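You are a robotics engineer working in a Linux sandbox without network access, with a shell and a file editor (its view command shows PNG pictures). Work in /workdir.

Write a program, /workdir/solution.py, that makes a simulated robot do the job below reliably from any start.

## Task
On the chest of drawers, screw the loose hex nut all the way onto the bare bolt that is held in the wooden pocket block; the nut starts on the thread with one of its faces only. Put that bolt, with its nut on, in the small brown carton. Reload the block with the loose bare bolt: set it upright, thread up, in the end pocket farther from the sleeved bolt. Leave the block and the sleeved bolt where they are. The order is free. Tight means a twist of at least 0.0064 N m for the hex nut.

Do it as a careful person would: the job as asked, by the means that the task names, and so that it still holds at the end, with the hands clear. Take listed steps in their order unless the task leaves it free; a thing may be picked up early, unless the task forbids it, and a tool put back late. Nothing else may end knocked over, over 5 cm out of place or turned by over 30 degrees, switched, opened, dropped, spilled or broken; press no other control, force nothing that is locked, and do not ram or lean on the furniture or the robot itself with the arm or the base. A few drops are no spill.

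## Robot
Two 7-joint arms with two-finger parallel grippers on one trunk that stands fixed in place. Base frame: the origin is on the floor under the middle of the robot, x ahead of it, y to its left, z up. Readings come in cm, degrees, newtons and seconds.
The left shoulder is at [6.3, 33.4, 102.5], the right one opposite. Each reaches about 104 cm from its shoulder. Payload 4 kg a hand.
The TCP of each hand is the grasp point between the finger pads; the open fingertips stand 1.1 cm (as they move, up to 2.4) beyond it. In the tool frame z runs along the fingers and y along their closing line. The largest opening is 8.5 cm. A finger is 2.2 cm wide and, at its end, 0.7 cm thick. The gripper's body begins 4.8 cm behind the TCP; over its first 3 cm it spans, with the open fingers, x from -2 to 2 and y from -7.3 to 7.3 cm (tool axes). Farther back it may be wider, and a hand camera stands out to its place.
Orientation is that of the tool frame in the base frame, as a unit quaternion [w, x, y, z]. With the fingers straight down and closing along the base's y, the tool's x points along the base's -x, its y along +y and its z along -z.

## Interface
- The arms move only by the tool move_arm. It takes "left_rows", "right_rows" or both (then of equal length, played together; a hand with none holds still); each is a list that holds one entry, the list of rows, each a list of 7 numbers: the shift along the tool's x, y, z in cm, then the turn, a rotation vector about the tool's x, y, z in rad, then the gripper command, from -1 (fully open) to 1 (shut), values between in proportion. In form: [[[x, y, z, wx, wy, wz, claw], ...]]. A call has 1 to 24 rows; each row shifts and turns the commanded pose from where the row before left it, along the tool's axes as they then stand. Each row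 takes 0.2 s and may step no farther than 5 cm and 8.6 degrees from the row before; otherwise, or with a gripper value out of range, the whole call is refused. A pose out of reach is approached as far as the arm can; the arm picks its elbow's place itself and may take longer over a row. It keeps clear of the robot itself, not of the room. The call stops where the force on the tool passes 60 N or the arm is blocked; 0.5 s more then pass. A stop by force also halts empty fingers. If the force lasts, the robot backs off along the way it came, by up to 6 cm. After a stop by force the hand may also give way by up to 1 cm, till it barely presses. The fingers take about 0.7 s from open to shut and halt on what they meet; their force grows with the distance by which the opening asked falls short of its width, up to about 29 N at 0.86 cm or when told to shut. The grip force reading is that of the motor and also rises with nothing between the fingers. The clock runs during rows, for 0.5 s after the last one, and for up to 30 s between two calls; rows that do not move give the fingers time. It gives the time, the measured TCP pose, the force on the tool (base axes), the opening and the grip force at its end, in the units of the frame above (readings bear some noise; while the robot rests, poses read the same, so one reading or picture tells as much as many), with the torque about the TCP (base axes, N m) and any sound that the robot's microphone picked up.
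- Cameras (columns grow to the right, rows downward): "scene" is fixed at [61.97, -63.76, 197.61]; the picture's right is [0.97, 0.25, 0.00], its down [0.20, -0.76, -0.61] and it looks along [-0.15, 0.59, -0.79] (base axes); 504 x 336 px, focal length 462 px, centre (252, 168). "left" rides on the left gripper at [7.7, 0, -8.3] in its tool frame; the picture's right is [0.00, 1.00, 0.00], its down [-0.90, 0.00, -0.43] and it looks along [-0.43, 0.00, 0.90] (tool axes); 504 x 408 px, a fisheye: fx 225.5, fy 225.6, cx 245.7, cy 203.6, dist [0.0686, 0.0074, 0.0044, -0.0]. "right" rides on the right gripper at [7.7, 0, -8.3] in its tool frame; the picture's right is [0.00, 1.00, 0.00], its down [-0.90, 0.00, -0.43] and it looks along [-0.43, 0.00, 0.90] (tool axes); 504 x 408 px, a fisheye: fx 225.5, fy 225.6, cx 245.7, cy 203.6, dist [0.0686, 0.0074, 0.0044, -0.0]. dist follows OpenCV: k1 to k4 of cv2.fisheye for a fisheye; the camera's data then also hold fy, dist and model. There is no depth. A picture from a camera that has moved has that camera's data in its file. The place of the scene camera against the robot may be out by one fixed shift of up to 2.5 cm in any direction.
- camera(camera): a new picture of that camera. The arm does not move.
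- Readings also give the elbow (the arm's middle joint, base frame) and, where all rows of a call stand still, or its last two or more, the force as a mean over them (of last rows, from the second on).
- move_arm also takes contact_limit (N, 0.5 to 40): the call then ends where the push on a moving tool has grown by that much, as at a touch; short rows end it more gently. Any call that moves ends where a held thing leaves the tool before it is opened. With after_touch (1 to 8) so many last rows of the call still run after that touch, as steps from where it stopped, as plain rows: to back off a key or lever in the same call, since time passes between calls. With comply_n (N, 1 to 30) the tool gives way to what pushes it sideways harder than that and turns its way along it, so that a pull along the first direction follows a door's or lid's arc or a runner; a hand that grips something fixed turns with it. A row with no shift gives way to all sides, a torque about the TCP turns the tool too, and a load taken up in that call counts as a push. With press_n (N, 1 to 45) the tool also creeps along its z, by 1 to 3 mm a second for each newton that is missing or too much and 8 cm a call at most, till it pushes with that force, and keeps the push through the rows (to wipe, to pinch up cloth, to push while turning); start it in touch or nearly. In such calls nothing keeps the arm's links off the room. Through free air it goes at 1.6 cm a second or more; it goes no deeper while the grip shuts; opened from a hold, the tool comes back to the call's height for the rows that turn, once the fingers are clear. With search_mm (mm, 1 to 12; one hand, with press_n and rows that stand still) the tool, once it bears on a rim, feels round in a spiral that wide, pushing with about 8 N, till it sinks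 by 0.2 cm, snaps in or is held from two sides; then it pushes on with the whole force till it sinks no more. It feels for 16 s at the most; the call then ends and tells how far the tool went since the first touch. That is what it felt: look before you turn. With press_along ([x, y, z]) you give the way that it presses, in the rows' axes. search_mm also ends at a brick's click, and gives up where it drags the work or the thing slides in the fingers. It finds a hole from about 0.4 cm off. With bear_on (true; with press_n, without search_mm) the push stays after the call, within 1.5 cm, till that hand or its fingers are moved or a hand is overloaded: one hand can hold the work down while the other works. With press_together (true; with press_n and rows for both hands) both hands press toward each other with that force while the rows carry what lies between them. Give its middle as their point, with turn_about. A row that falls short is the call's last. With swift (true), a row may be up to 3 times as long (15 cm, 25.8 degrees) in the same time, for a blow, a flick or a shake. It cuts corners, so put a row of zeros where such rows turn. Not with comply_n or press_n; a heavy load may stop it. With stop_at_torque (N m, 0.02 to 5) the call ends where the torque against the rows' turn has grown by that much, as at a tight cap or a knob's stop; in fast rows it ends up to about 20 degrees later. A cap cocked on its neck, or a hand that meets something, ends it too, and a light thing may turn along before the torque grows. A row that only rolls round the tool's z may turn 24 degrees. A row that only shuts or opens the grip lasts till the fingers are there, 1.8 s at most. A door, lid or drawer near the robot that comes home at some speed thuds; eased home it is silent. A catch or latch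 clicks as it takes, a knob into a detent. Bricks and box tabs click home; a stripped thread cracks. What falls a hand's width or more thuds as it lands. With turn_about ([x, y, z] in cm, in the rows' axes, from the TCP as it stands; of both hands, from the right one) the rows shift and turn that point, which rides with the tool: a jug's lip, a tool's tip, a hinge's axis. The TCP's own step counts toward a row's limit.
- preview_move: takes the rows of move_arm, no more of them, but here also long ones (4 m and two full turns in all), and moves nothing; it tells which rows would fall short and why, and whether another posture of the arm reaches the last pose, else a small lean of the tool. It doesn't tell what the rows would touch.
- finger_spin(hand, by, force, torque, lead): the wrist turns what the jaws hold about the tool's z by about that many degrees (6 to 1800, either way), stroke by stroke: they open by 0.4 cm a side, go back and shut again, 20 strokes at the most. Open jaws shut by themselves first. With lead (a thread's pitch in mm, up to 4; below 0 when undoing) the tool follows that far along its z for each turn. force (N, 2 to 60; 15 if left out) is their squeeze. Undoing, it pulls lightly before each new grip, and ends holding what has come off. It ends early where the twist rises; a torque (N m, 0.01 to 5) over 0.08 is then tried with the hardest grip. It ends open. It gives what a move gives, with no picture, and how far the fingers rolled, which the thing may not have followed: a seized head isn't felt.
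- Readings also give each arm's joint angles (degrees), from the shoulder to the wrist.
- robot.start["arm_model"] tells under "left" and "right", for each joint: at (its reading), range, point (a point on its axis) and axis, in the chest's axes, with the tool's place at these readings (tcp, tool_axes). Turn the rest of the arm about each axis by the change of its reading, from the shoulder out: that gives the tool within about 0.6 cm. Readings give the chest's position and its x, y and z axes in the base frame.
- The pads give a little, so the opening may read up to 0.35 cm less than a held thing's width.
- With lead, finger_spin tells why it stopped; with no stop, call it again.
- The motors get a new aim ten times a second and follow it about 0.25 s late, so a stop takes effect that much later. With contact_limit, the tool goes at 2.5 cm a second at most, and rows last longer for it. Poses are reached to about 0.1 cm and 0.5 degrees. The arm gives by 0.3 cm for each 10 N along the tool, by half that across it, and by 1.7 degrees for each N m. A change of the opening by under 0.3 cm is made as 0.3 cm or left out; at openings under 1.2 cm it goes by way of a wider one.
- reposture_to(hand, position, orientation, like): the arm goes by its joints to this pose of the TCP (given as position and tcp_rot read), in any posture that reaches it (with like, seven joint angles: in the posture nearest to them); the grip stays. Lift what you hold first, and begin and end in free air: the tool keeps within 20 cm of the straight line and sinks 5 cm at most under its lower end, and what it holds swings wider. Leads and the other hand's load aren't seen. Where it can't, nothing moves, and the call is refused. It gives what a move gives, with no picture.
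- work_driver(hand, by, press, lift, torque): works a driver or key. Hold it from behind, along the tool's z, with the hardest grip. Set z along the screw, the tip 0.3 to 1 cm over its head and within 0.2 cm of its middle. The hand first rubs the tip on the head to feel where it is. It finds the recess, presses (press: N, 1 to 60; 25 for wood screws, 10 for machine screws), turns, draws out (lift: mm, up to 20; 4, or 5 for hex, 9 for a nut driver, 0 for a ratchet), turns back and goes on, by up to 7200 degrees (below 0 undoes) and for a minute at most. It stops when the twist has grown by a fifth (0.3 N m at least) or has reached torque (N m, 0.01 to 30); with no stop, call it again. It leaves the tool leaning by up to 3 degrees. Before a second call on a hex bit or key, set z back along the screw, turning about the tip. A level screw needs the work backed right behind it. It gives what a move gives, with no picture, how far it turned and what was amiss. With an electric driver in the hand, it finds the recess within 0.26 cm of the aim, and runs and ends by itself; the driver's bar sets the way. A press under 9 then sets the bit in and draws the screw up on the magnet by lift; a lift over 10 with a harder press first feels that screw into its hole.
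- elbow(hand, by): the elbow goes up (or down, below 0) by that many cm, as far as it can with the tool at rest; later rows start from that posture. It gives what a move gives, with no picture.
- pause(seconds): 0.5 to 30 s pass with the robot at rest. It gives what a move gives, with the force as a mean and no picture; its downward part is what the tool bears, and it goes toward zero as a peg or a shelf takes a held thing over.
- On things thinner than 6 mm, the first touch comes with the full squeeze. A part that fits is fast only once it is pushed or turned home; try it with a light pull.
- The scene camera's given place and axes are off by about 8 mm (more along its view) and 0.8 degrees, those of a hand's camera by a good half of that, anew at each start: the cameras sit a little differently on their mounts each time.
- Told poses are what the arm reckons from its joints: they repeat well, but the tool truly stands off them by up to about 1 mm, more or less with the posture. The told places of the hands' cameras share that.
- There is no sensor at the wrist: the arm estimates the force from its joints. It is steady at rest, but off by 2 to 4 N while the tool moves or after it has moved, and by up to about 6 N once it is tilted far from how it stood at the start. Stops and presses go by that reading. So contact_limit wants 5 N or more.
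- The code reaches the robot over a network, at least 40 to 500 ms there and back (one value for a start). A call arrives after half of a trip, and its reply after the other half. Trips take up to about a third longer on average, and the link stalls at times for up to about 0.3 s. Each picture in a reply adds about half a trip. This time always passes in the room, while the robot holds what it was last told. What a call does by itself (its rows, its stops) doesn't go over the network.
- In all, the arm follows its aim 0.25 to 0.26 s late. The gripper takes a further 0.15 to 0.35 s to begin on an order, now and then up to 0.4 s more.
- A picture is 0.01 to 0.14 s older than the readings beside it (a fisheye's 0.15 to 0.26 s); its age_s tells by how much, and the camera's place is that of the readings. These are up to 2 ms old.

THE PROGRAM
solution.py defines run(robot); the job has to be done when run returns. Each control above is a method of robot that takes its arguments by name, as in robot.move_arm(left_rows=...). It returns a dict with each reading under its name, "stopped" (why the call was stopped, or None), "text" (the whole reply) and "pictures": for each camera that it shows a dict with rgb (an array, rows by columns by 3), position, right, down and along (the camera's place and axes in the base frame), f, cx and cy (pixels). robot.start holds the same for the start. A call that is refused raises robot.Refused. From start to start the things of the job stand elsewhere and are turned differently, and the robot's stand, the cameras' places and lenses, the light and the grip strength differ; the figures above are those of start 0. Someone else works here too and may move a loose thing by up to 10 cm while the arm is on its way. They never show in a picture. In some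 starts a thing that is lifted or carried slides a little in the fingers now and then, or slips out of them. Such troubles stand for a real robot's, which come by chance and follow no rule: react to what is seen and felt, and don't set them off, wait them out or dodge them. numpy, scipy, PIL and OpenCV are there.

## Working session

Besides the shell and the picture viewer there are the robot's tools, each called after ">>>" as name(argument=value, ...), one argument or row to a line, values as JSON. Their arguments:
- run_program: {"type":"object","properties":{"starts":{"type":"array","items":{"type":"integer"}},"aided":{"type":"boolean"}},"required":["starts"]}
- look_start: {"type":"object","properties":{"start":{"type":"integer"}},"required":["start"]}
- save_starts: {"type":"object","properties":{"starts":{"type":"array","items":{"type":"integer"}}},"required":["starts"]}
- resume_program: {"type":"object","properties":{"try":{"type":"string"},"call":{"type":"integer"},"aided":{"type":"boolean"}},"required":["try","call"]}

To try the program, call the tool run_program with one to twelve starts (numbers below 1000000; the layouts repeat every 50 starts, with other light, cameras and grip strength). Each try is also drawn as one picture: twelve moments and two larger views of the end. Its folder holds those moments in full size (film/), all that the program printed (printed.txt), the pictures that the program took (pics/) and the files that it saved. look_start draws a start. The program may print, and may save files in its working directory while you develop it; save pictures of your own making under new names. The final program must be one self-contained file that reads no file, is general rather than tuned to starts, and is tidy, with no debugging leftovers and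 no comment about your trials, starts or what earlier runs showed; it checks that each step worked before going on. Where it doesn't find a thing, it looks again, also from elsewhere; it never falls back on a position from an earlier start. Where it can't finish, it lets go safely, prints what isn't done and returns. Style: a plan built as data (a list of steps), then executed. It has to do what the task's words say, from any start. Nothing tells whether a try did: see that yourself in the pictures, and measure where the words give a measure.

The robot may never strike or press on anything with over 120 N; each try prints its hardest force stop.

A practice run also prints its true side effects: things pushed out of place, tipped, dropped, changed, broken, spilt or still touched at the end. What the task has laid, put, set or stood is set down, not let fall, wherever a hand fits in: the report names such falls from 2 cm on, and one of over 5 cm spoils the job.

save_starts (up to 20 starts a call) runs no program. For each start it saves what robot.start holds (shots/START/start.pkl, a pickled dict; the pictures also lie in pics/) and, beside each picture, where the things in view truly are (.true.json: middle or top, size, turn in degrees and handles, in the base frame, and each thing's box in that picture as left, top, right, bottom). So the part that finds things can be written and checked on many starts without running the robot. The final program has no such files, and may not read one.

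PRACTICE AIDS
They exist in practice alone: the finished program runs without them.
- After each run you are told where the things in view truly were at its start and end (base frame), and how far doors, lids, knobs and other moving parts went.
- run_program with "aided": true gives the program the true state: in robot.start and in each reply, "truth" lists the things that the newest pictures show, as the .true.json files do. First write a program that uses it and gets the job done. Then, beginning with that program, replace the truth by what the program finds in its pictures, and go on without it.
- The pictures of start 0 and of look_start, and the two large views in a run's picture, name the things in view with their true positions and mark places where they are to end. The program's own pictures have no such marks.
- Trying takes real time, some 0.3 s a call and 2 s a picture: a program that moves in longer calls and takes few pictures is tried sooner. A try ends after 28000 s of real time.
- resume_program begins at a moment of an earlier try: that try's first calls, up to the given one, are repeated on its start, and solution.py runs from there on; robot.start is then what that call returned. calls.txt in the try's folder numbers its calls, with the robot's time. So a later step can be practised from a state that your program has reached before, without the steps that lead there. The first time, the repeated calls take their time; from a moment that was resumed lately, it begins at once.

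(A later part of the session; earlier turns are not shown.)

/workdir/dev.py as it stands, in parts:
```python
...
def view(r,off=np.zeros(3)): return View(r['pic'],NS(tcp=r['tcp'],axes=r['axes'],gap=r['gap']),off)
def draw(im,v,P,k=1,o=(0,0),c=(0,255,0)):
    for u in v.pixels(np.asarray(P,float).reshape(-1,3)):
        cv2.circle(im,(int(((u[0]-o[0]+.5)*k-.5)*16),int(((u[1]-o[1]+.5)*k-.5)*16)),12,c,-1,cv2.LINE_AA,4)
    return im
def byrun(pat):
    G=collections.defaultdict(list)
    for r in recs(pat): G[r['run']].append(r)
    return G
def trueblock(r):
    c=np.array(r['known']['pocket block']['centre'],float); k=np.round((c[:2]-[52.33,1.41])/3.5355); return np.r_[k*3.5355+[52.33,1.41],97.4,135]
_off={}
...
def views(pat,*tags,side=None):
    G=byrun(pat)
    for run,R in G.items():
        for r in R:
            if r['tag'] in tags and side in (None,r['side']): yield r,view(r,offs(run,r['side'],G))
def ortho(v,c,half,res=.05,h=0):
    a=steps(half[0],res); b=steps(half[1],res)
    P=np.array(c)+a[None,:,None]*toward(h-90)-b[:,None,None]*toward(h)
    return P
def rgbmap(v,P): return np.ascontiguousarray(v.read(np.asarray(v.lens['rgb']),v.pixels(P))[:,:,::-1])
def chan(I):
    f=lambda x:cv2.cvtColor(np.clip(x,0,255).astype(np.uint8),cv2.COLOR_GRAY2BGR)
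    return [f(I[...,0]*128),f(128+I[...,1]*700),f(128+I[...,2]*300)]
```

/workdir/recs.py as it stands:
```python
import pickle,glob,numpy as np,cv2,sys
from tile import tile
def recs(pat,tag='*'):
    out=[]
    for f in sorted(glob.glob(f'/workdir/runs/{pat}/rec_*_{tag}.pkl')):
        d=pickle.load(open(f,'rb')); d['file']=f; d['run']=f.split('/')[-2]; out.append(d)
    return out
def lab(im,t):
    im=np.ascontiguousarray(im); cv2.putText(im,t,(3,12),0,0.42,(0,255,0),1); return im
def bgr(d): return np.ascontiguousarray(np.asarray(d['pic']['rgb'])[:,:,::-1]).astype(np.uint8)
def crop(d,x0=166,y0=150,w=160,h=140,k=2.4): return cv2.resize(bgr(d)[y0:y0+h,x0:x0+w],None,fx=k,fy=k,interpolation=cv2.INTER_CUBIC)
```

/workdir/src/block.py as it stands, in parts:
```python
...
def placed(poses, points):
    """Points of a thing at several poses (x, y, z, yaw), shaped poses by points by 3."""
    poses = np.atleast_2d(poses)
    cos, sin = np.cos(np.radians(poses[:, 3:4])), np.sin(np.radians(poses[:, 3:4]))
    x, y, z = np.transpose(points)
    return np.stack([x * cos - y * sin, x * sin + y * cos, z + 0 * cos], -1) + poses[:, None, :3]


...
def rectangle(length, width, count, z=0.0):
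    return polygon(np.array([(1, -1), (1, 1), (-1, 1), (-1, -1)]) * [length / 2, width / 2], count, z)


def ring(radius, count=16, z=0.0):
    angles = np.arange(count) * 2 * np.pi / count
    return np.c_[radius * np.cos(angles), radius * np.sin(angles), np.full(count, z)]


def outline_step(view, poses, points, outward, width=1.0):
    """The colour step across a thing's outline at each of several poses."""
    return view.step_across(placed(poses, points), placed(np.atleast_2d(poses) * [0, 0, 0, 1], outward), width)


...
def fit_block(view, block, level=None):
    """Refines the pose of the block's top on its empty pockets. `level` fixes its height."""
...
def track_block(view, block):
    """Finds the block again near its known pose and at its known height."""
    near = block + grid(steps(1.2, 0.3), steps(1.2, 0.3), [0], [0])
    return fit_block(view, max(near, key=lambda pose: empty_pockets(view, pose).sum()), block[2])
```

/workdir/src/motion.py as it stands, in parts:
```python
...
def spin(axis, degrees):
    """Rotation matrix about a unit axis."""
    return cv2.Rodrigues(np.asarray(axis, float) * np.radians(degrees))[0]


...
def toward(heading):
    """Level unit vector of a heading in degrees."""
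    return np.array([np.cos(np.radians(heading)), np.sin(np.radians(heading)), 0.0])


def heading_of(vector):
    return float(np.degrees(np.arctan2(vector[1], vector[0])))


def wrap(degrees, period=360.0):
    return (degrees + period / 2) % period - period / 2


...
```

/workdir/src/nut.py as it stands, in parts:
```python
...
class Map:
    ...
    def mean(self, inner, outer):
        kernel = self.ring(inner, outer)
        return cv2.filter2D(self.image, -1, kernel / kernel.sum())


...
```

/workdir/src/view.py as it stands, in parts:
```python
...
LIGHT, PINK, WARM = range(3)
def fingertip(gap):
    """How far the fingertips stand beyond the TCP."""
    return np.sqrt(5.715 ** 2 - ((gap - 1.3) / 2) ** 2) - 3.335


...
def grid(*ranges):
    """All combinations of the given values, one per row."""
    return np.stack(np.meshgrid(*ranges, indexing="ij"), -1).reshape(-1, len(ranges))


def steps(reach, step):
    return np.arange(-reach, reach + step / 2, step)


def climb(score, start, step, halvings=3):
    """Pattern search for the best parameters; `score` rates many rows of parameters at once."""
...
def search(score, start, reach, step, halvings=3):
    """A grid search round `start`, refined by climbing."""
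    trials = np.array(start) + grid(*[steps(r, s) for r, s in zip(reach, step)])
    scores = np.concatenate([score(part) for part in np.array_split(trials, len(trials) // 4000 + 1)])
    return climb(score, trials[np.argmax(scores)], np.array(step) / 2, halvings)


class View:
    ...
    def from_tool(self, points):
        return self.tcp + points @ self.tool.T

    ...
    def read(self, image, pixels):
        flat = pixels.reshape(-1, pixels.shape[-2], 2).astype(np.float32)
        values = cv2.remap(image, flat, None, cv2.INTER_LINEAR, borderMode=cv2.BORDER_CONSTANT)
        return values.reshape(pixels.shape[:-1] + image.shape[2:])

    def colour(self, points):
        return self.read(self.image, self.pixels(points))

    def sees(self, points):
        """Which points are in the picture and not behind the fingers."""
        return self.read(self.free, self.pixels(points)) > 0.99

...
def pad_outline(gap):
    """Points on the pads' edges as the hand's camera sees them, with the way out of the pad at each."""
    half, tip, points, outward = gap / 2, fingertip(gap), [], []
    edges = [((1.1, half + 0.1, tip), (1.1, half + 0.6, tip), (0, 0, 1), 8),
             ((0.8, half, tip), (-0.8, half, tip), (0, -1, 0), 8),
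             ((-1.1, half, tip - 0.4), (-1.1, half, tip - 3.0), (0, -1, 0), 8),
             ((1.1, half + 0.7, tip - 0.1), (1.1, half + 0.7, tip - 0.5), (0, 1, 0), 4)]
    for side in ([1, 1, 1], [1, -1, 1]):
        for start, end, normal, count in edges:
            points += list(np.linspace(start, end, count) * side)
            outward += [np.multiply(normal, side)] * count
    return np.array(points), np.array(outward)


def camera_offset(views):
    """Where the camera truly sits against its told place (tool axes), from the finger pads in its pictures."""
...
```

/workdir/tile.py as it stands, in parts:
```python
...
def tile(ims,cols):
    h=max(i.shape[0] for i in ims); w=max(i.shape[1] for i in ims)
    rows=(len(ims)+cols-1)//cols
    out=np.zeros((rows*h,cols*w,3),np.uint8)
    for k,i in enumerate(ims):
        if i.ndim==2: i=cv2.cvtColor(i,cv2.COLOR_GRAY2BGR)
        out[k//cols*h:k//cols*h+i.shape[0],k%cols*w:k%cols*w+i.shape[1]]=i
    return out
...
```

```bash
cd /workdir; cat > t2.py <<'E'
from dev import *
from src.block import *
import src.view as V
G=byrun('01[345]*')
def mk(dx,dz,dy,outer):
    def pad_outline(gap):
        half, tip, points, outward = gap / 2+dy, fingertip(gap), [], []
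        edges = [((1.1-dx, half + 0.1, tip-dz), (1.1-dx, half + 0.6, tip-dz), (0, 0, 1), 8),
             ((0.8, half, tip-dz), (-0.8, half, tip-dz), (0, -1, 0), 8),
             ((-1.1, half, tip - 0.4), (-1.1, half, tip - 3.0), (0, -1, 0), 8),
             ((1.1, half + outer, tip - 0.2), (1.1, half + outer, tip - 0.6), (0, 1, 0), 4)]
        for side in ([1, 1, 1], [1, -1, 1]):
            for start, end, normal, count in edges:
                points += list(np.linspace(start, end, count) * side)
                outward += [np.multiply(normal, side)] * count
        return np.array(points), np.array(outward)
    return pad_outline
np.set_printoptions(precision=3,suppress=True,linewidth=200)
for par in [(0,0,0,.7),(.15,.15,0,.7),(0,.3,0,.7),(.2,0,0,.7),(.1,.1,0,.65)]:
    V.pad_outline=mk(*par); rows=[]
    for run,R in G.items():
        g={r['tag']:r for r in R if r['side']=='right'}
        if 'bolt_back' not in g: continue
        B=trueblock(g['survey']); out=[]
        for k in (('nut_low',),('nut_high','nut_low')):
            o,s=camera_offset([view(g[t]) for t in k]); e=[]
            for t in ('bolt_back','bolt_near'):
                v=view(g[t],o); f=fit_block(v,track_block(v,B))
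                e.append(spin(UP,-heading_of(v.tool[:,2]))@(placed(f,POCKET_PLACES)[0,1]-placed(B,POCKET_PLACES)[0,1]))
            out.append(np.r_[np.mean(e,0),s])
        rows.append(out)
    rows=np.array(rows)
    for i in range(2): print(par,i,'mean',rows[:,i].mean(0),'sd',rows[:,i].std(0))
E
python t2.py
```

```text
(0, 0, 0, 0.7) 0 mean [ 0.193  0.065 -0.094  0.447] sd [0.051 0.053 0.169 0.042]
(0, 0, 0, 0.7) 1 mean [ 0.195  0.067 -0.103  0.389] sd [0.045 0.055 0.167 0.031]
(0.15, 0.15, 0, 0.7) 0 mean [0.002 0.068 0.057 0.439] sd [0.049 0.057 0.159 0.041]
(0.15, 0.15, 0, 0.7) 1 mean [0.017 0.068 0.062 0.414] sd [0.046 0.053 0.163 0.031]
(0, 0.3, 0, 0.7) 0 mean [0.05  0.068 0.112 0.438] sd [0.051 0.057 0.158 0.041]
(0, 0.3, 0, 0.7) 1 mean [0.054 0.07  0.152 0.371] sd [0.047 0.058 0.156 0.029]
(0.2, 0, 0, 0.7) 0 mean [ 0.036  0.063 -0.018  0.443] sd [0.049 0.054 0.179 0.042]
(0.2, 0, 0, 0.7) 1 mean [ 0.059  0.065 -0.041  0.426] sd [0.049 0.055 0.169 0.031]
(0.1, 0.1, 0, 0.65) 0 mean [ 0.062  0.063 -0.098  0.45 ] sd [0.048 0.054 0.184 0.042]
(0.1, 0.1, 0, 0.65) 1 mean [ 0.073  0.067 -0.012  0.412] sd [0.047 0.055 0.179 0.03 ]
```

```bash
cd /workdir; python - <<'E'
s=open('src/view.py').read()
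old=s[s.index('    edges = [((1.1, half + 0.1'):s.index('    for side in ([1, 1, 1]')]
new='''    edges = [((0.95, half + 0.1, tip - 0.15), (0.95, half + 0.6, tip - 0.15), (0, 0, 1), 8),
             ((0.8, half, tip - 0.15), (-0.8, half, tip - 0.15), (0, -1, 0), 8),
             ((-1.1, half, tip - 0.4), (-1.1, half, tip - 3.0), (0, -1, 0), 8),
             ((1.1, half + 0.7, tip - 0.2), (1.1, half + 0.7, tip - 0.6), (0, 1, 0), 4)]
'''
open('src/view.py','w').write(s.replace(old,new))
E
rm offs.pkl; sed -i 's/52.33,1.41/52.33,1.43/g' dev.py
cat > t3.py <<'E'
from dev import *
from src.nut import *
ims=[]
for r,v in views('017*','nut_hover'):
    B=trueblock(r); n=B[:3]-5*toward(135)+10*toward(45); n[2]=95.65
    P=ortho(v,n,(1.2,1.2),.025,45)
    ims.append(np.vstack([rgbmap(v,P),chan(v.colour(P)*[1,2,1])[1]]))
cv2.imwrite('v/a.png',tile(ims,10))
E
python t3.py
```

```text
(no output)
```

View /workdir/v/a.png

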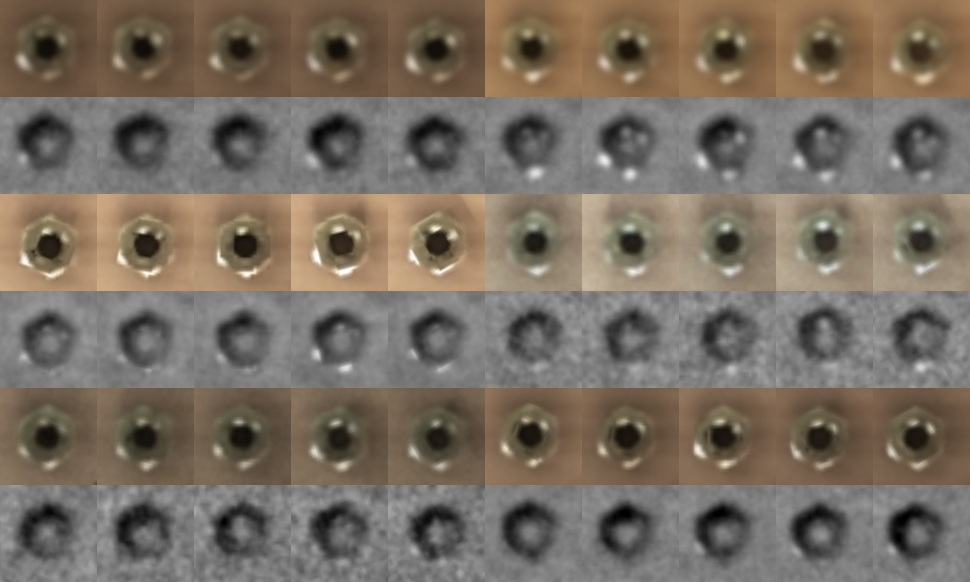

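```bash
cd /workdir; cat > t6.py <<'E'
from dev import *
from src.nut import *
np.set_printoptions(precision=3,suppress=True,linewidth=200)
def fit_hole(v,c):
    pts=ring(NUT_HOLE/2,16)
    b,s=search(lambda xy: outline_step(v,np.c_[xy,np.full(len(xy),c[2]),0*xy[:,0]],pts,pts/.34,1.5)[...,LIGHT].clip(max=.35).mean(-1),c[:2],[.6,.6],[.1,.1])
    return np.r_[b,c[2]],s
R=collections.defaultdict(list);C=collections.defaultdict(list)
for r,v in views('01[3457]*','nut_hover','nut_low','nut_high'):
    B=trueblock(r); n=B[:3]-5*toward(135)+10*toward(45); n[2]=95.65
    c,s=fit_hole(v,n); C[r['tag']].append(np.r_[(spin(UP,-45)@(c-n))[:2],s])
    if r['tag']=='nut_high': continue
    ang=np.arange(72)*np.pi/36
    for name,W in dict(a=[1,8,2],b=[0,8,0],c=[1,0,0],d=[0,0,2],e=[1,15,3],f=[.5,15,3]).items():
      for rad in (.7,.76,.82):
        d=np.linalg.norm((v.colour(c+ring(rad,72))-np.median(v.colour(c+ring(1.05,72)),axis=0))*W,axis=1)
        R[r['tag'],name,rad].append(wrap(np.degrees(np.angle((d*np.exp(6j*ang)).sum()))/6-45,60))
for k,c in C.items(): c=np.array(c); print(k,c.mean(0),c.std(0),c.min(0))
for k,c in R.items(): c=np.array(c); print(k,c.mean().round(1),c.std().round(1),np.abs(c).max().round(1))
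E
python t6.py
```

```text
nut_high [-0.081  0.053  0.35 ] [0.083 0.086 0.001] [-0.212 -0.071  0.347]
nut_low [-0.001  0.029  0.337] [0.032 0.056 0.012] [-0.071 -0.08   0.303]
nut_hover [-0.017  0.031  0.347] [0.049 0.07  0.005] [-0.172 -0.088  0.328]
('nut_low', 'a', 0.7) 2.5 3.7 15.0
('nut_low', 'a', 0.76) 3.8 2.9 10.9
('nut_low', 'a', 0.82) 5.5 4.6 16.6
('nut_low', 'b', 0.7) 1.9 4.5 12.7
('nut_low', 'b', 0.76) 1.4 4.7 19.7
('nut_low', 'b', 0.82) 2.7 6.7 27.6
('nut_low', 'c', 0.7) 5.5 9.2 22.8
('nut_low', 'c', 0.76) 8.6 5.8 20.3
('nut_low', 'c', 0.82) 11.5 8.1 26.3
('nut_low', 'd', 0.7) 1.6 2.1 7.1
('nut_low', 'd', 0.76) 2.6 2.3 8.2
('nut_low', 'd', 0.82) 3.0 2.6 9.7
('nut_low', 'e', 0.7) 2.1 3.3 13.4
('nut_low', 'e', 0.76) 2.8 2.3 8.1
('nut_low', 'e', 0.82) 3.6 3.2 11.4
('nut_low', 'f', 0.7) 1.8 3.1 12.0
('nut_low', 'f', 0.76) 2.2 2.1 7.2
('nut_low', 'f', 0.82) 2.7 2.5 9.4
('nut_hover', 'a', 0.7) 3.4 2.4 6.9
('nut_hover', 'a', 0.76) 3.2 3.0 8.3
('nut_hover', 'a', 0.82) 3.6 3.7 9.8
('nut_hover', 'b', 0.7) -0.8 5.9 13.8
('nut_hover', 'b', 0.76) 0.1 3.9 7.7
('nut_hover', 'b', 0.82) 0.1 4.4 10.5
('nut_hover', 'c', 0.7) 5.3 3.9 13.2
('nut_hover', 'c', 0.76) 5.4 4.9 15.1
('nut_hover', 'c', 0.82) 7.2 8.1 29.5
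('nut_hover', 'd', 0.7) 3.7 2.1 8.1
('nut_hover', 'd', 0.76) 3.3 2.7 8.0
('nut_hover', 'd', 0.82) 3.5 3.7 11.5
('nut_hover', 'e', 0.7) 2.9 2.4 6.3
('nut_hover', 'e', 0.76) 2.6 2.7 7.2
('nut_hover', 'e', 0.82) 2.7 2.9 7.3
('nut_hover', 'f', 0.7) 2.7 2.3 6.2
('nut_hover', 'f', 0.76) 2.3 2.5 6.9
('nut_hover', 'f', 0.82) 2.2 2.6 7.0
```

```bash
cd /workdir; cat > t3.py <<'E'
from dev import *
from src.nut import *
ims=[]
for i,(r,v) in enumerate(views('01[3457]*','bolt_near','bolt_level')):
    if i%3: continue
    B=trueblock(r); n=B[:3]-12.5*toward(135); n[2]=102.7; h=heading_of(v.tool[:,2])
    P=ortho(v,n-1.25*toward(h),(1.3,2.6),.025,h); c=chan(v.colour(P)*[1,.8,1])
    ims.append(np.vstack([lab(rgbmap(v,P),r['run'][9:]),c[1]]))
for r,v in views('01[345]*','lean'):
    if r['run'][4:] in ('start27','start30','start1','start4','start21','start53','start61','start84','start99'):
        h=heading_of(v.tool[:,2]); P=ortho(v,v.from_tool(np.array([-.72,0,2.3]))+.3*UP+.6*toward(h),(1.3,2.6),.025,h); c=chan(v.colour(P)*[1,.8,1])
        ims.append(np.vstack([lab(rgbmap(v,P),r['run'][9:]),c[1]]))
cv2.imwrite('v/a.png',tile(ims,9))
E
python t3.py
```

```text
(no output)
```

View /workdir/v/a.png

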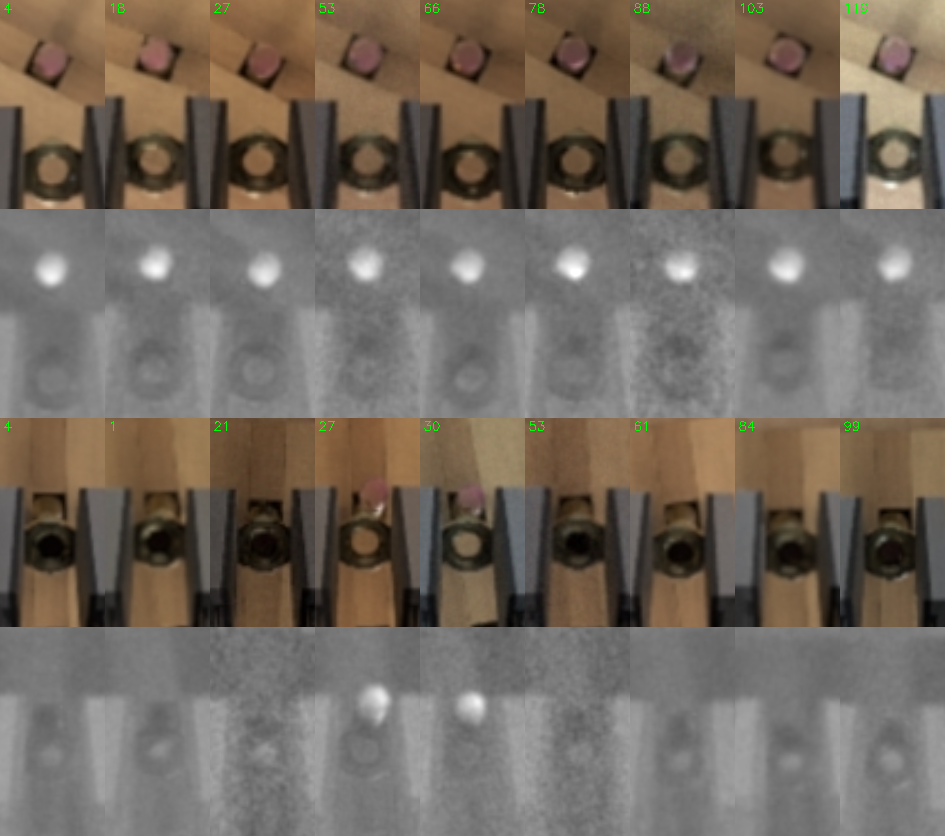

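```bash
cd /workdir; cat > t3.py <<'E'
from dev import *
from src.nut import *
D=collections.defaultdict(list)
for i,(r,v) in enumerate(views('01[345]*','survey3','loose_high','loose_low')):
    B=trueblock(r); n=B[:3]-15*toward(135)-10.5*toward(45); n[2]=95.5
    P=ortho(v,n,(2,4.6),.05,45); D[r['run']]+=[rgbmap(v,P)]+chan(v.colour(P))
ims=sum([d for d in D.values() if len(d)==12][::3],[])
cv2.imwrite('v/a.png',tile(ims,12))
E
python t3.py
```

```text
(no output)
```

View /workdir/v/a.png

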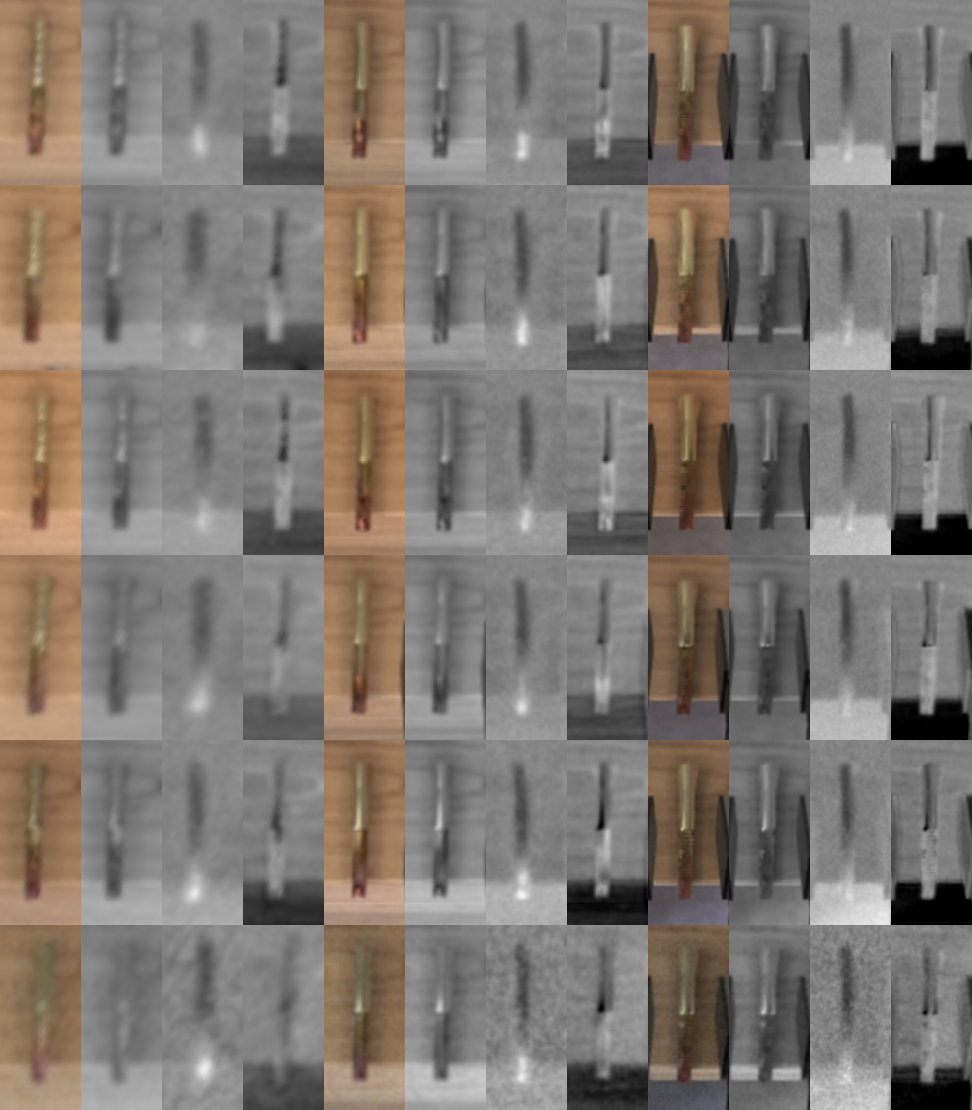

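```bash
cd /workdir; cat > t3.py <<'E'
from dev import *
from src.nut import *
ims=[]
for run in ('015_start61','015_start95','014_start21'):
    for tag in ('loose_lifted','pocket_high','pocket_side','pocket_over','pocket_back'):
        r=recs(run,tag)
        if r: ims.append(lab(crop(r[0],186,110,120,200,1.7),tag))
cv2.imwrite('v/a.png',np.vstack([tile(ims,5),tile([cv2.resize(bgr(recs('015_start61',t)[0]),(510,413)) for t in ('pocket_side','carton_high')],2)]))
E
python t3.py
```

```text
(no output)
```

View /workdir/v/a.png

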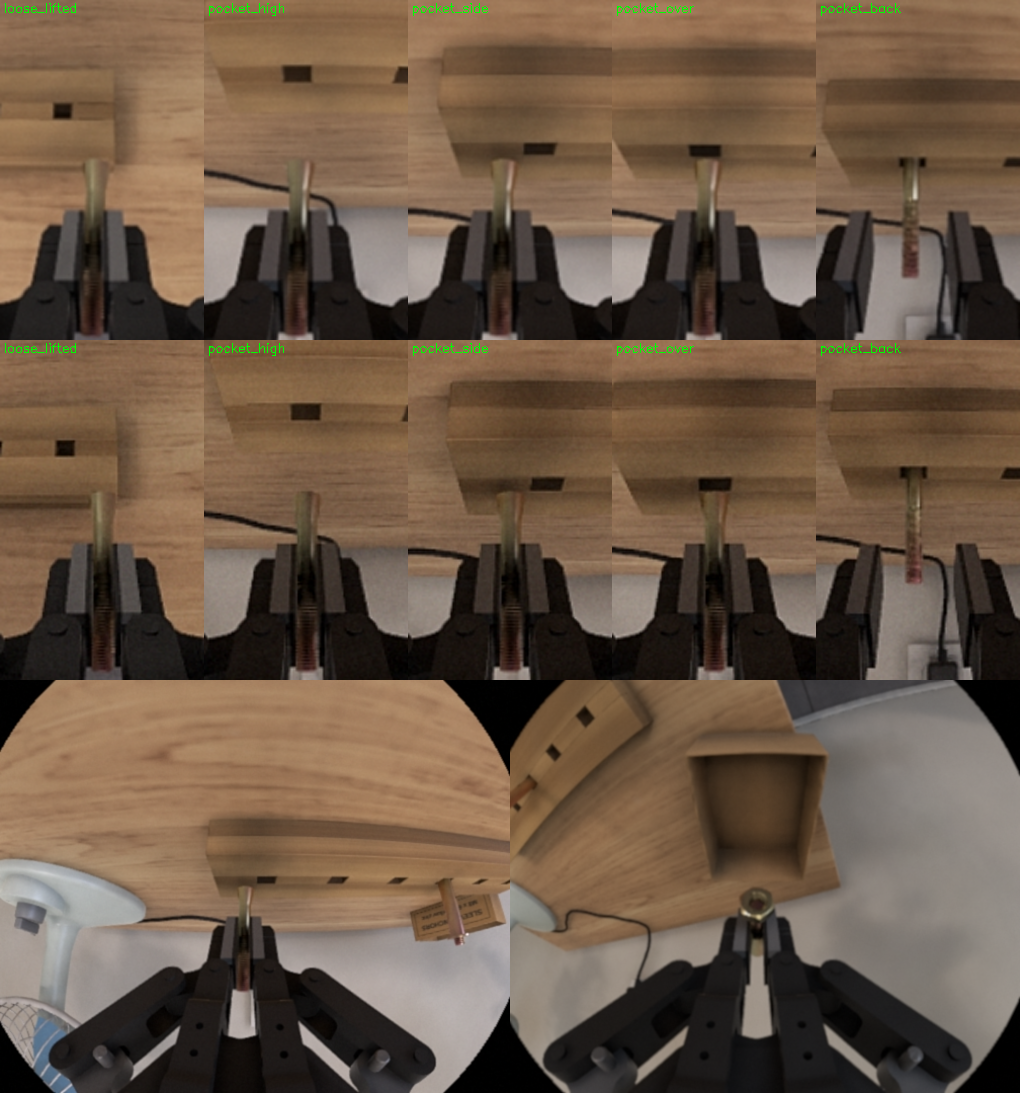

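```bash
cd /workdir; cat > t3.py <<'E'
from dev import *
from src.nut import *
D=collections.defaultdict(list)
for i,(r,v) in enumerate(views('01[345]*','survey','carton_high','carton_check',side='left')):
    c=r['known']['small carton']; n=np.array(c['centre'])+2.5*UP
    P=ortho(v,n,(8,9.5),.15,c['yaw']); ch=chan(v.colour(P)); D[r['run']]+=[lab(rgbmap(v,P),r['run'][9:]),ch[0],ch[2]]
ims=sum([d for d in D.values() if len(d)==9][::2],[])
cv2.imwrite('v/a.png',tile(ims,9))
E
python t3.py
```

```text
(no output)
```

View /workdir/v/a.png

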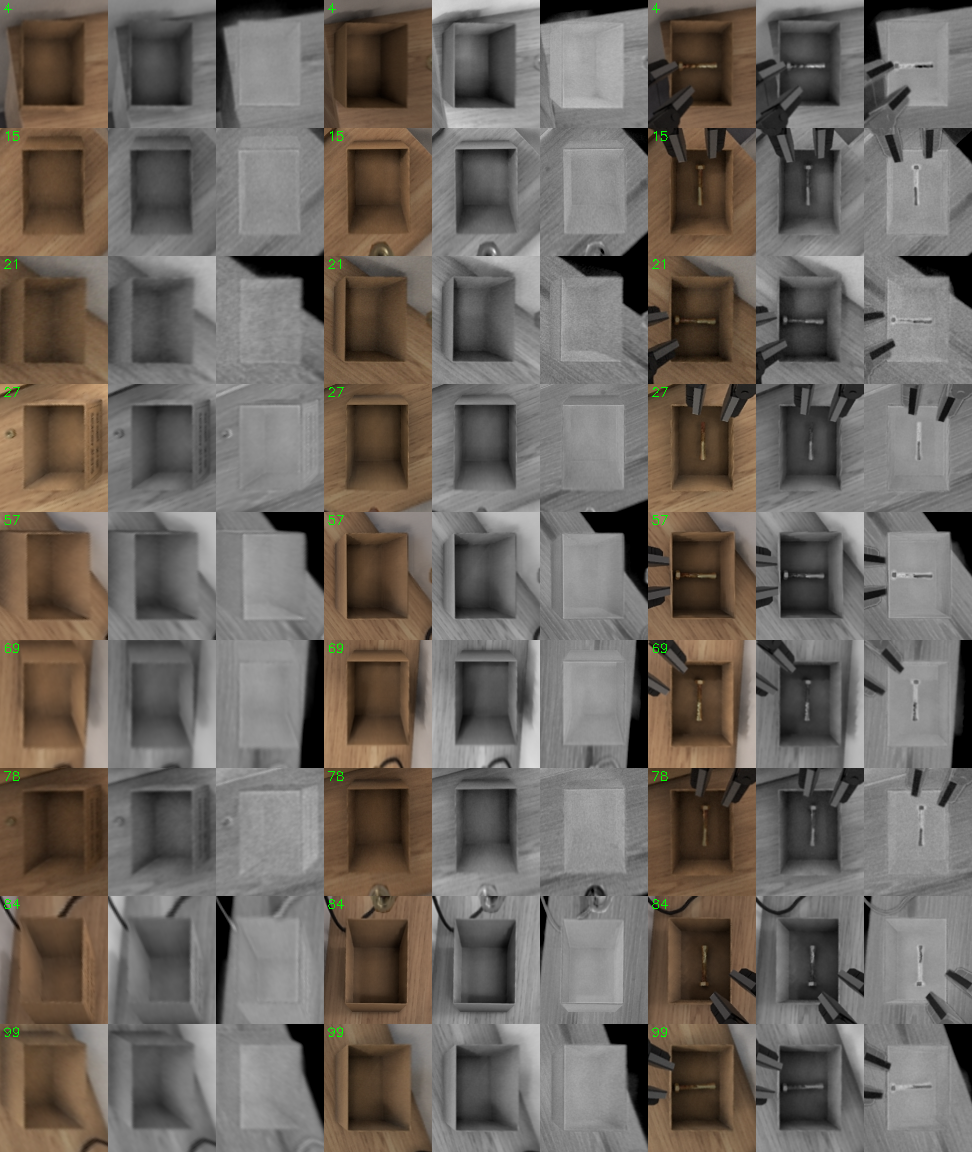

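```bash
cd /workdir; cat > src/nut.py <<'E'
from src.block import *

NUT_FLATS, NUT_HEIGHT, NUT_HOLE = 1.36, 0.65, 0.68


def nut_candidates(view, level):
    """Places on a level that look like the nut, best first: a greenish disc with a dark middle on an even ground."""
    plane = Map(view, level + NUT_HEIGHT, 0.12)
    hole, face, disc, ground = (plane.mean(plane.ring(*radii)) for radii in ((0, 0.2), (0.45, 0.7), (0, 0.7), (0, 0.4)))
    around = plane.ring(1.45, 1.6)
    lightest = cv2.dilate(ground[..., LIGHT], around) + 0.05
    cues = [(cv2.erode(disc[..., PINK], around) - disc[..., PINK]) / 0.025,
            (1 - hole[..., LIGHT] / (face[..., LIGHT] + 0.05)) / 0.3,
            (cv2.erode(ground[..., LIGHT], around) / lightest - 0.4) / 0.3,
            (face[..., LIGHT] / lightest - 0.3) / 0.3]
    return plane.peaks(np.min(cues, axis=0) * plane.clear(1.6), 0.6, 2.0)


def fit_disc(view, centre, radius, reach, contrast):
    """Centres a level circle on a colour step, weighted by `contrast`. Gives its middle and the step, up to 1."""
    rim = ring(radius)

    def score(places):
        poses = np.c_[places, np.tile([centre[2], 0], (len(places), 1))]
        return np.tanh(outline_step(view, poses, rim, rim / radius, 1.5) @ contrast).mean(-1)

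    place, step = search(score, centre[:2], [reach, reach], [0.1, 0.1])
    return np.r_[place, centre[2]], step


def unlikeness(colours, ground):
    return np.linalg.norm((colours - ground) * [0.5, 15, 3], axis=-1)


def nut_corner(view, top):
    """The heading of one of the nut's corners, from the sixfold ripple in the colours round it."""
    rim = ring(0.76, 72)
    ripple = unlikeness(view.colour(top + rim), np.median(view.colour(top + ring(1.05, 72)), axis=0))
    return np.degrees(np.angle(np.fft.ifft(ripple)[6])) / 6
E
cat >> src/view.py <<'E'


class Map:
    """A picture redrawn from above onto a level plane, round the point below the camera."""

    def __init__(self, view, level, cell, reach=30.0):
        across = steps(reach, cell)
        self.cell = cell
        self.points = grid(view.place[0] + across, view.place[1] + across, [level]).reshape(len(across), -1, 3)
        pixels = view.pixels(self.points)
        self.image, self.seen = view.read(view.image, pixels), (view.read(view.free, pixels) > 0.99).astype(np.uint8)

    def ring(self, inner, outer):
        across = steps(np.ceil(outer / self.cell) * self.cell, self.cell)
        distance = np.hypot(across[:, None], across)
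        return ((distance >= inner) & (distance <= outer)).astype(np.uint8)

    def mean(self, shape):
        return cv2.filter2D(self.image, -1, shape / shape.sum())

    def clear(self, radius):
        """Where all within the radius is in view."""
        return cv2.erode(self.seen, self.ring(0, radius))

    def peaks(self, scores, least, apart, count=5):
        """The best few places that score at least so much and lie apart."""
        scores, found = scores.copy(), []
        while len(found) < count and scores.max() >= least:
            found.append(self.points[np.unravel_index(scores.argmax(), scores.shape)])
            scores[np.linalg.norm(self.points - found[-1], axis=-1) < apart] = -np.inf
        return found
E
cat > src/things.py <<'E'
from src.nut import *

CARTON_SIZE = np.array([13.0, 9.5, 5.0])


def fit_carton(view, centre, reach):
    """The pose of the carton's rim near a place, and how plainly all its four sides show, up to 1."""
    points, outward = rectangle(*CARTON_SIZE[:2] - 0.2, 7)

    def score(rows, width):
        poses = np.insert(rows, 2, centre[2], axis=1)
        step = outline_step(view, poses, points, outward, width)
        edge = np.tanh(np.maximum(step[..., LIGHT] / 0.15, -step[..., WARM] / 0.08).clip(0))
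        sides = np.where(view.sees(placed(poses, points)), edge, 0.4).reshape(len(rows), 4, -1).mean(-1)
        return (sides.mean(-1) + sides.min(-1)) / 2

    rough, _ = search(lambda rows: score(rows, 3.5), np.r_[centre[:2], 0], [reach, reach, 90], [0.5, 0.5, 5], 0)
    best, plain = climb(lambda rows: score(rows, 1.8), rough, [0.2, 0.2, 2], 2)
    return np.insert(best, 2, centre[2]), plain


def find_carton(view, table):
    """The pose of the carton's rim: a dark, warm patch inside a rectangle of the right size."""
    plane = Map(view, table + CARTON_SIZE[2], 0.4, 40.0)
    patch = plane.mean(plane.ring(0, 4.0))
    likeness = np.minimum(patch[..., WARM] / 0.1, (1 - patch[..., LIGHT]) / 0.25) * plane.clear(2.0)
    fits = [fit_carton(view, place, 3.5) for place in plane.peaks(likeness, 0.4, 6.0, 3)]
    return fits


def lying_bolt_score(view, poses):
    """Rates poses of a lying bolt, its cone along their x: a green ridge, then a pink end."""
    stations = np.r_[np.linspace(0.3, 3.0, 8), -2.9, -2.6, -2.3]
    points = grid(stations, [-1.0, -0.15, 0.15, 1.0], [0])
    pink = view.colour(placed(poses, points))[..., PINK].reshape(len(poses), len(stations), 4)
    ridge, sides = pink[..., 1:3].mean(-1), pink[..., [0, 3]]
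    green = np.tanh((sides[:, :8].min(-1) - ridge[:, :8]) / 0.04).mean(-1)
    end = np.tanh((ridge[:, 8:].mean(-1) - sides[:, :8].mean((1, 2))) / 0.06)
    return green, end
E
cat > t7.py <<'E'
from dev import *
from src.things import *
np.set_printoptions(precision=2,suppress=True,linewidth=200)
R=collections.defaultdict(list); F=[]
for r,v in views('01[3457]*','survey','carton_high','carton_check','overview','shank_high','bolt_back'):
    c=r['known'].get('small carton'); n=np.array(c['centre'])+2.5*UP; t=time.time()
    fits=find_carton(v,95.)
    good=[f for f in fits if np.linalg.norm(f[0][:3]-n)<1.5 and abs(wrap(f[0][3]-c['yaw'],180))<12]
    for f in fits:
        if not any(f is g for g in good): F.append((round(f[1],2),r['run'],r['side'],r['tag'],(f[0][:3]-n)[:2].round(1),round(wrap(f[0][3]-c['yaw'],180))))
    g=max(good,key=lambda f:f[1]) if good else None
    R[r['side'],r['tag']].append([g[1],*(g[0][:2]-n[:2]),wrap(g[0][3]-c['yaw'],180),time.time()-t] if g else [np.nan]*5)
for k,a in R.items(): a=np.array(a); print(k,len(a),'missed',np.isnan(a[:,0]).sum(),np.nanmin(a,0),np.nanmax(a,0))
for f in sorted(F,key=lambda f:-f[0])[:10]: print(f)
E
python t7.py 2>&1 | grep -v Warn
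```

```text
('left', 'survey') 23 missed 14 [  0.53  -0.66  -0.26 -10.5    0.15] [0.9  0.99 0.5  3.   0.21]
('right', 'survey') 29 missed 23 [ 0.7  -0.58  0.1  -1.5   0.15] [0.86 0.63 0.73 2.   0.21]
('right', 'bolt_back') 21 missed 9 [ 0.52 -0.55 -0.09 -4.    0.15] [0.91 0.23 1.11 5.   0.2 ]
('left', 'shank_high') 17 missed 12 [ 0.7  -0.23  0.05 -3.5   0.15] [0.94 0.15 0.73 1.5  0.18]
('left', 'carton_high') 17 missed 3 [ 0.52 -0.6  -0.34 -2.    0.06] [0.85 0.67 0.78 4.   0.2 ]
('left', 'carton_check') 17 missed 2 [  0.5   -1.28  -0.6  -11.     0.13] [0.67 0.29 0.42 7.   0.23]
('right', 'overview') 6 missed 0 [ 0.54 -0.86 -0.06 -2.5   0.19] [ 0.88 -0.02  0.35  1.    0.24]
(0.76, '015_start95', 'left', 'survey', array([ 1.5, -0.3]), 2)
(0.76, '015_start95', 'left', 'survey', array([ 1.5, -0.3]), 2)
(0.66, '014_start18', 'right', 'survey', array([-2. , -2.3]), 84)
(0.65, '015_start61', 'right', 'survey', array([-0.3, -2.6]), 85)
(0.65, '015_start61', 'right', 'survey', array([-0.3, -2.6]), 85)
(0.64, '015_start88', 'left', 'carton_high', array([-2.2, -0.2]), -2)
(0.64, '015_start88', 'left', 'carton_high', array([-2.2, -0.2]), -2)
(0.63, '014_start42', 'left', 'survey', array([-2., -0.]), -83)
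(0.63, '015_start88', 'left', 'survey', array([-2.8, -0.6]), 6)
(0.63, '017_start119', 'right', 'survey', array([-3.4, -3.8]), 1)
```

```bash
cd /workdir; cat > t7.py <<'E'
from dev import *
from src.things import *
np.set_printoptions(precision=2,suppress=True,linewidth=200)
ims=[]
for i,(r,v) in enumerate(views('01[345]*','survey','carton_high',side='left')):
    c=r['known'].get('small carton'); n=np.array(c['centre'])+2.5*UP
    plane = Map(v, 100, 0.4, 40.0); patch = plane.mean(plane.ring(0, 4.0))
    j=np.unravel_index(np.linalg.norm(plane.points-n,axis=-1).argmin(),plane.seen.shape)
    f,s=fit_carton(v,n,3.)
    ok=np.linalg.norm(f[:3]-n)<.9 and abs(wrap(f[3]-c['yaw'],180))<6
    if i%4==0: print(r['run'],r['tag'],patch[j],round(s,2),ok)
    if not ok or i<2:
        im=bgr(r); draw(im,v,placed(f,rectangle(12.8,9.3,7)[0])); draw(im,v,placed(np.r_[n,c['yaw']],rectangle(12.8,9.3,3)[0]),c=(0,0,255))
        u=v.pixels(n).astype(int); x=np.clip(u[0]-80,0,344); y=np.clip(u[1]-80,0,248)
        ims.append(lab(cv2.resize(im[y:y+160,x:x+160],None,fx=1.5,fy=1.5),r['run'][9:]+r['tag']))
        if i<2:
            likeness = np.minimum(patch[..., WARM] / 0.1, (1 - patch[..., LIGHT]) / 0.25) * plane.clear(2.0)
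            ims+=[rgbmap(v,plane.points),np.clip(likeness*80,0,255).astype(np.uint8)]
cv2.imwrite('v/a.png',tile(ims[:20],4))
E
python t7.py 2>&1 | grep -v Warn
```

```text
013_start4 survey [ 0.51 -0.01  0.06] 0.65 False
014_start15 survey [ 0.55 -0.    0.05] 0.9 True
014_start21 survey [ 0.64 -0.    0.04] 0.9 True
014_start27 survey [0.59 0.   0.05] 0.49 False
014_start30 carton_high [ 0.57 -0.01  0.05] 0.51 False
015_start57 survey [0.65 0.   0.07] 0.76 False
015_start66 survey [ 0.68 -0.01  0.09] 0.51 False
015_start72 carton_high [ 0.61 -0.01  0.06] 0.55 False
015_start83 carton_high [ 0.55 -0.01  0.08] 0.83 True
015_start88 carton_high [ 0.63 -0.    0.09] 0.64 False
```

View /workdir/v/a.png

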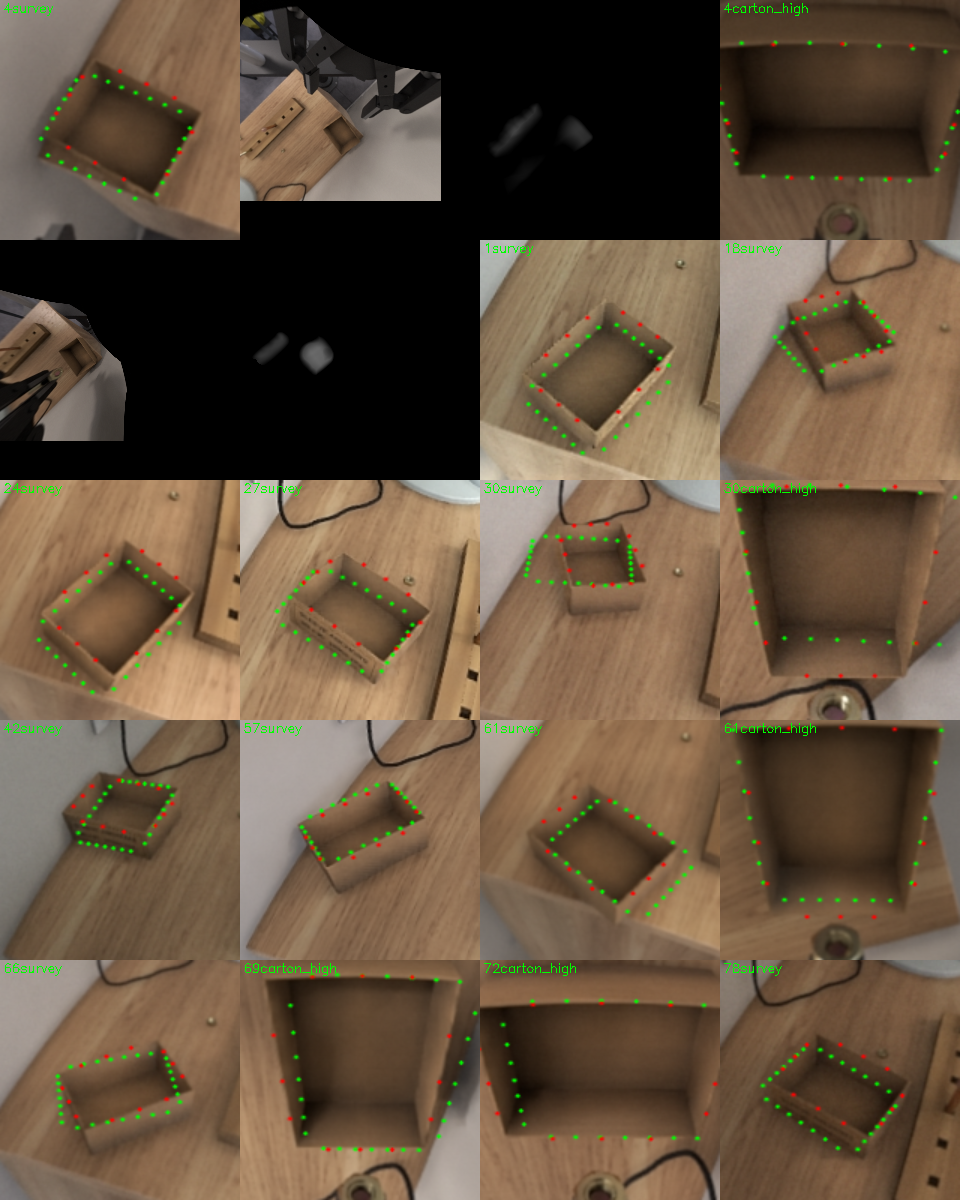

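```bash
cd /workdir; cat > t3.py <<'E'
from dev import *
from src.things import *
ims=[]
for r,v in views('01[345]*','survey','carton_high',side='left'):
    if (r['run'][9:],r['tag']) not in [('1','survey'),('42','survey'),('66','survey'),('78','survey'),('61','carton_high'),('69','carton_high'),('88','carton_high'),('21','carton_high'),('30','survey'),('95','survey')]: continue
    c=r['known'].get('small carton'); n=np.array(c['centre'])+2.5*UP
    u=v.pixels(n).astype(int); x=np.clip(u[0]-85,0,334); y=np.clip(u[1]-85,0,238); sl=np.s_[y:y+170,x:x+170]
    I=v.image; ratio=cv2.GaussianBlur(I[...,WARM]/(I[...,LIGHT]+.1),(0,0),1)
    L=np.log(I[...,LIGHT]+.1); gx=cv2.Sobel(L,-1,1,0)/4; gy=cv2.Sobel(L,-1,0,1)/4
    g=lambda x:np.clip(x,0,255).astype(np.uint8)
    ims+=[lab(bgr(r)[sl],r['run'][9:]),g(128+ratio*600)[sl],g(np.hypot(gx,gy)*1500)[sl]]
cv2.imwrite('v/a.png',tile(ims,6))
E
python t3.py
```

```text
(no output)
```

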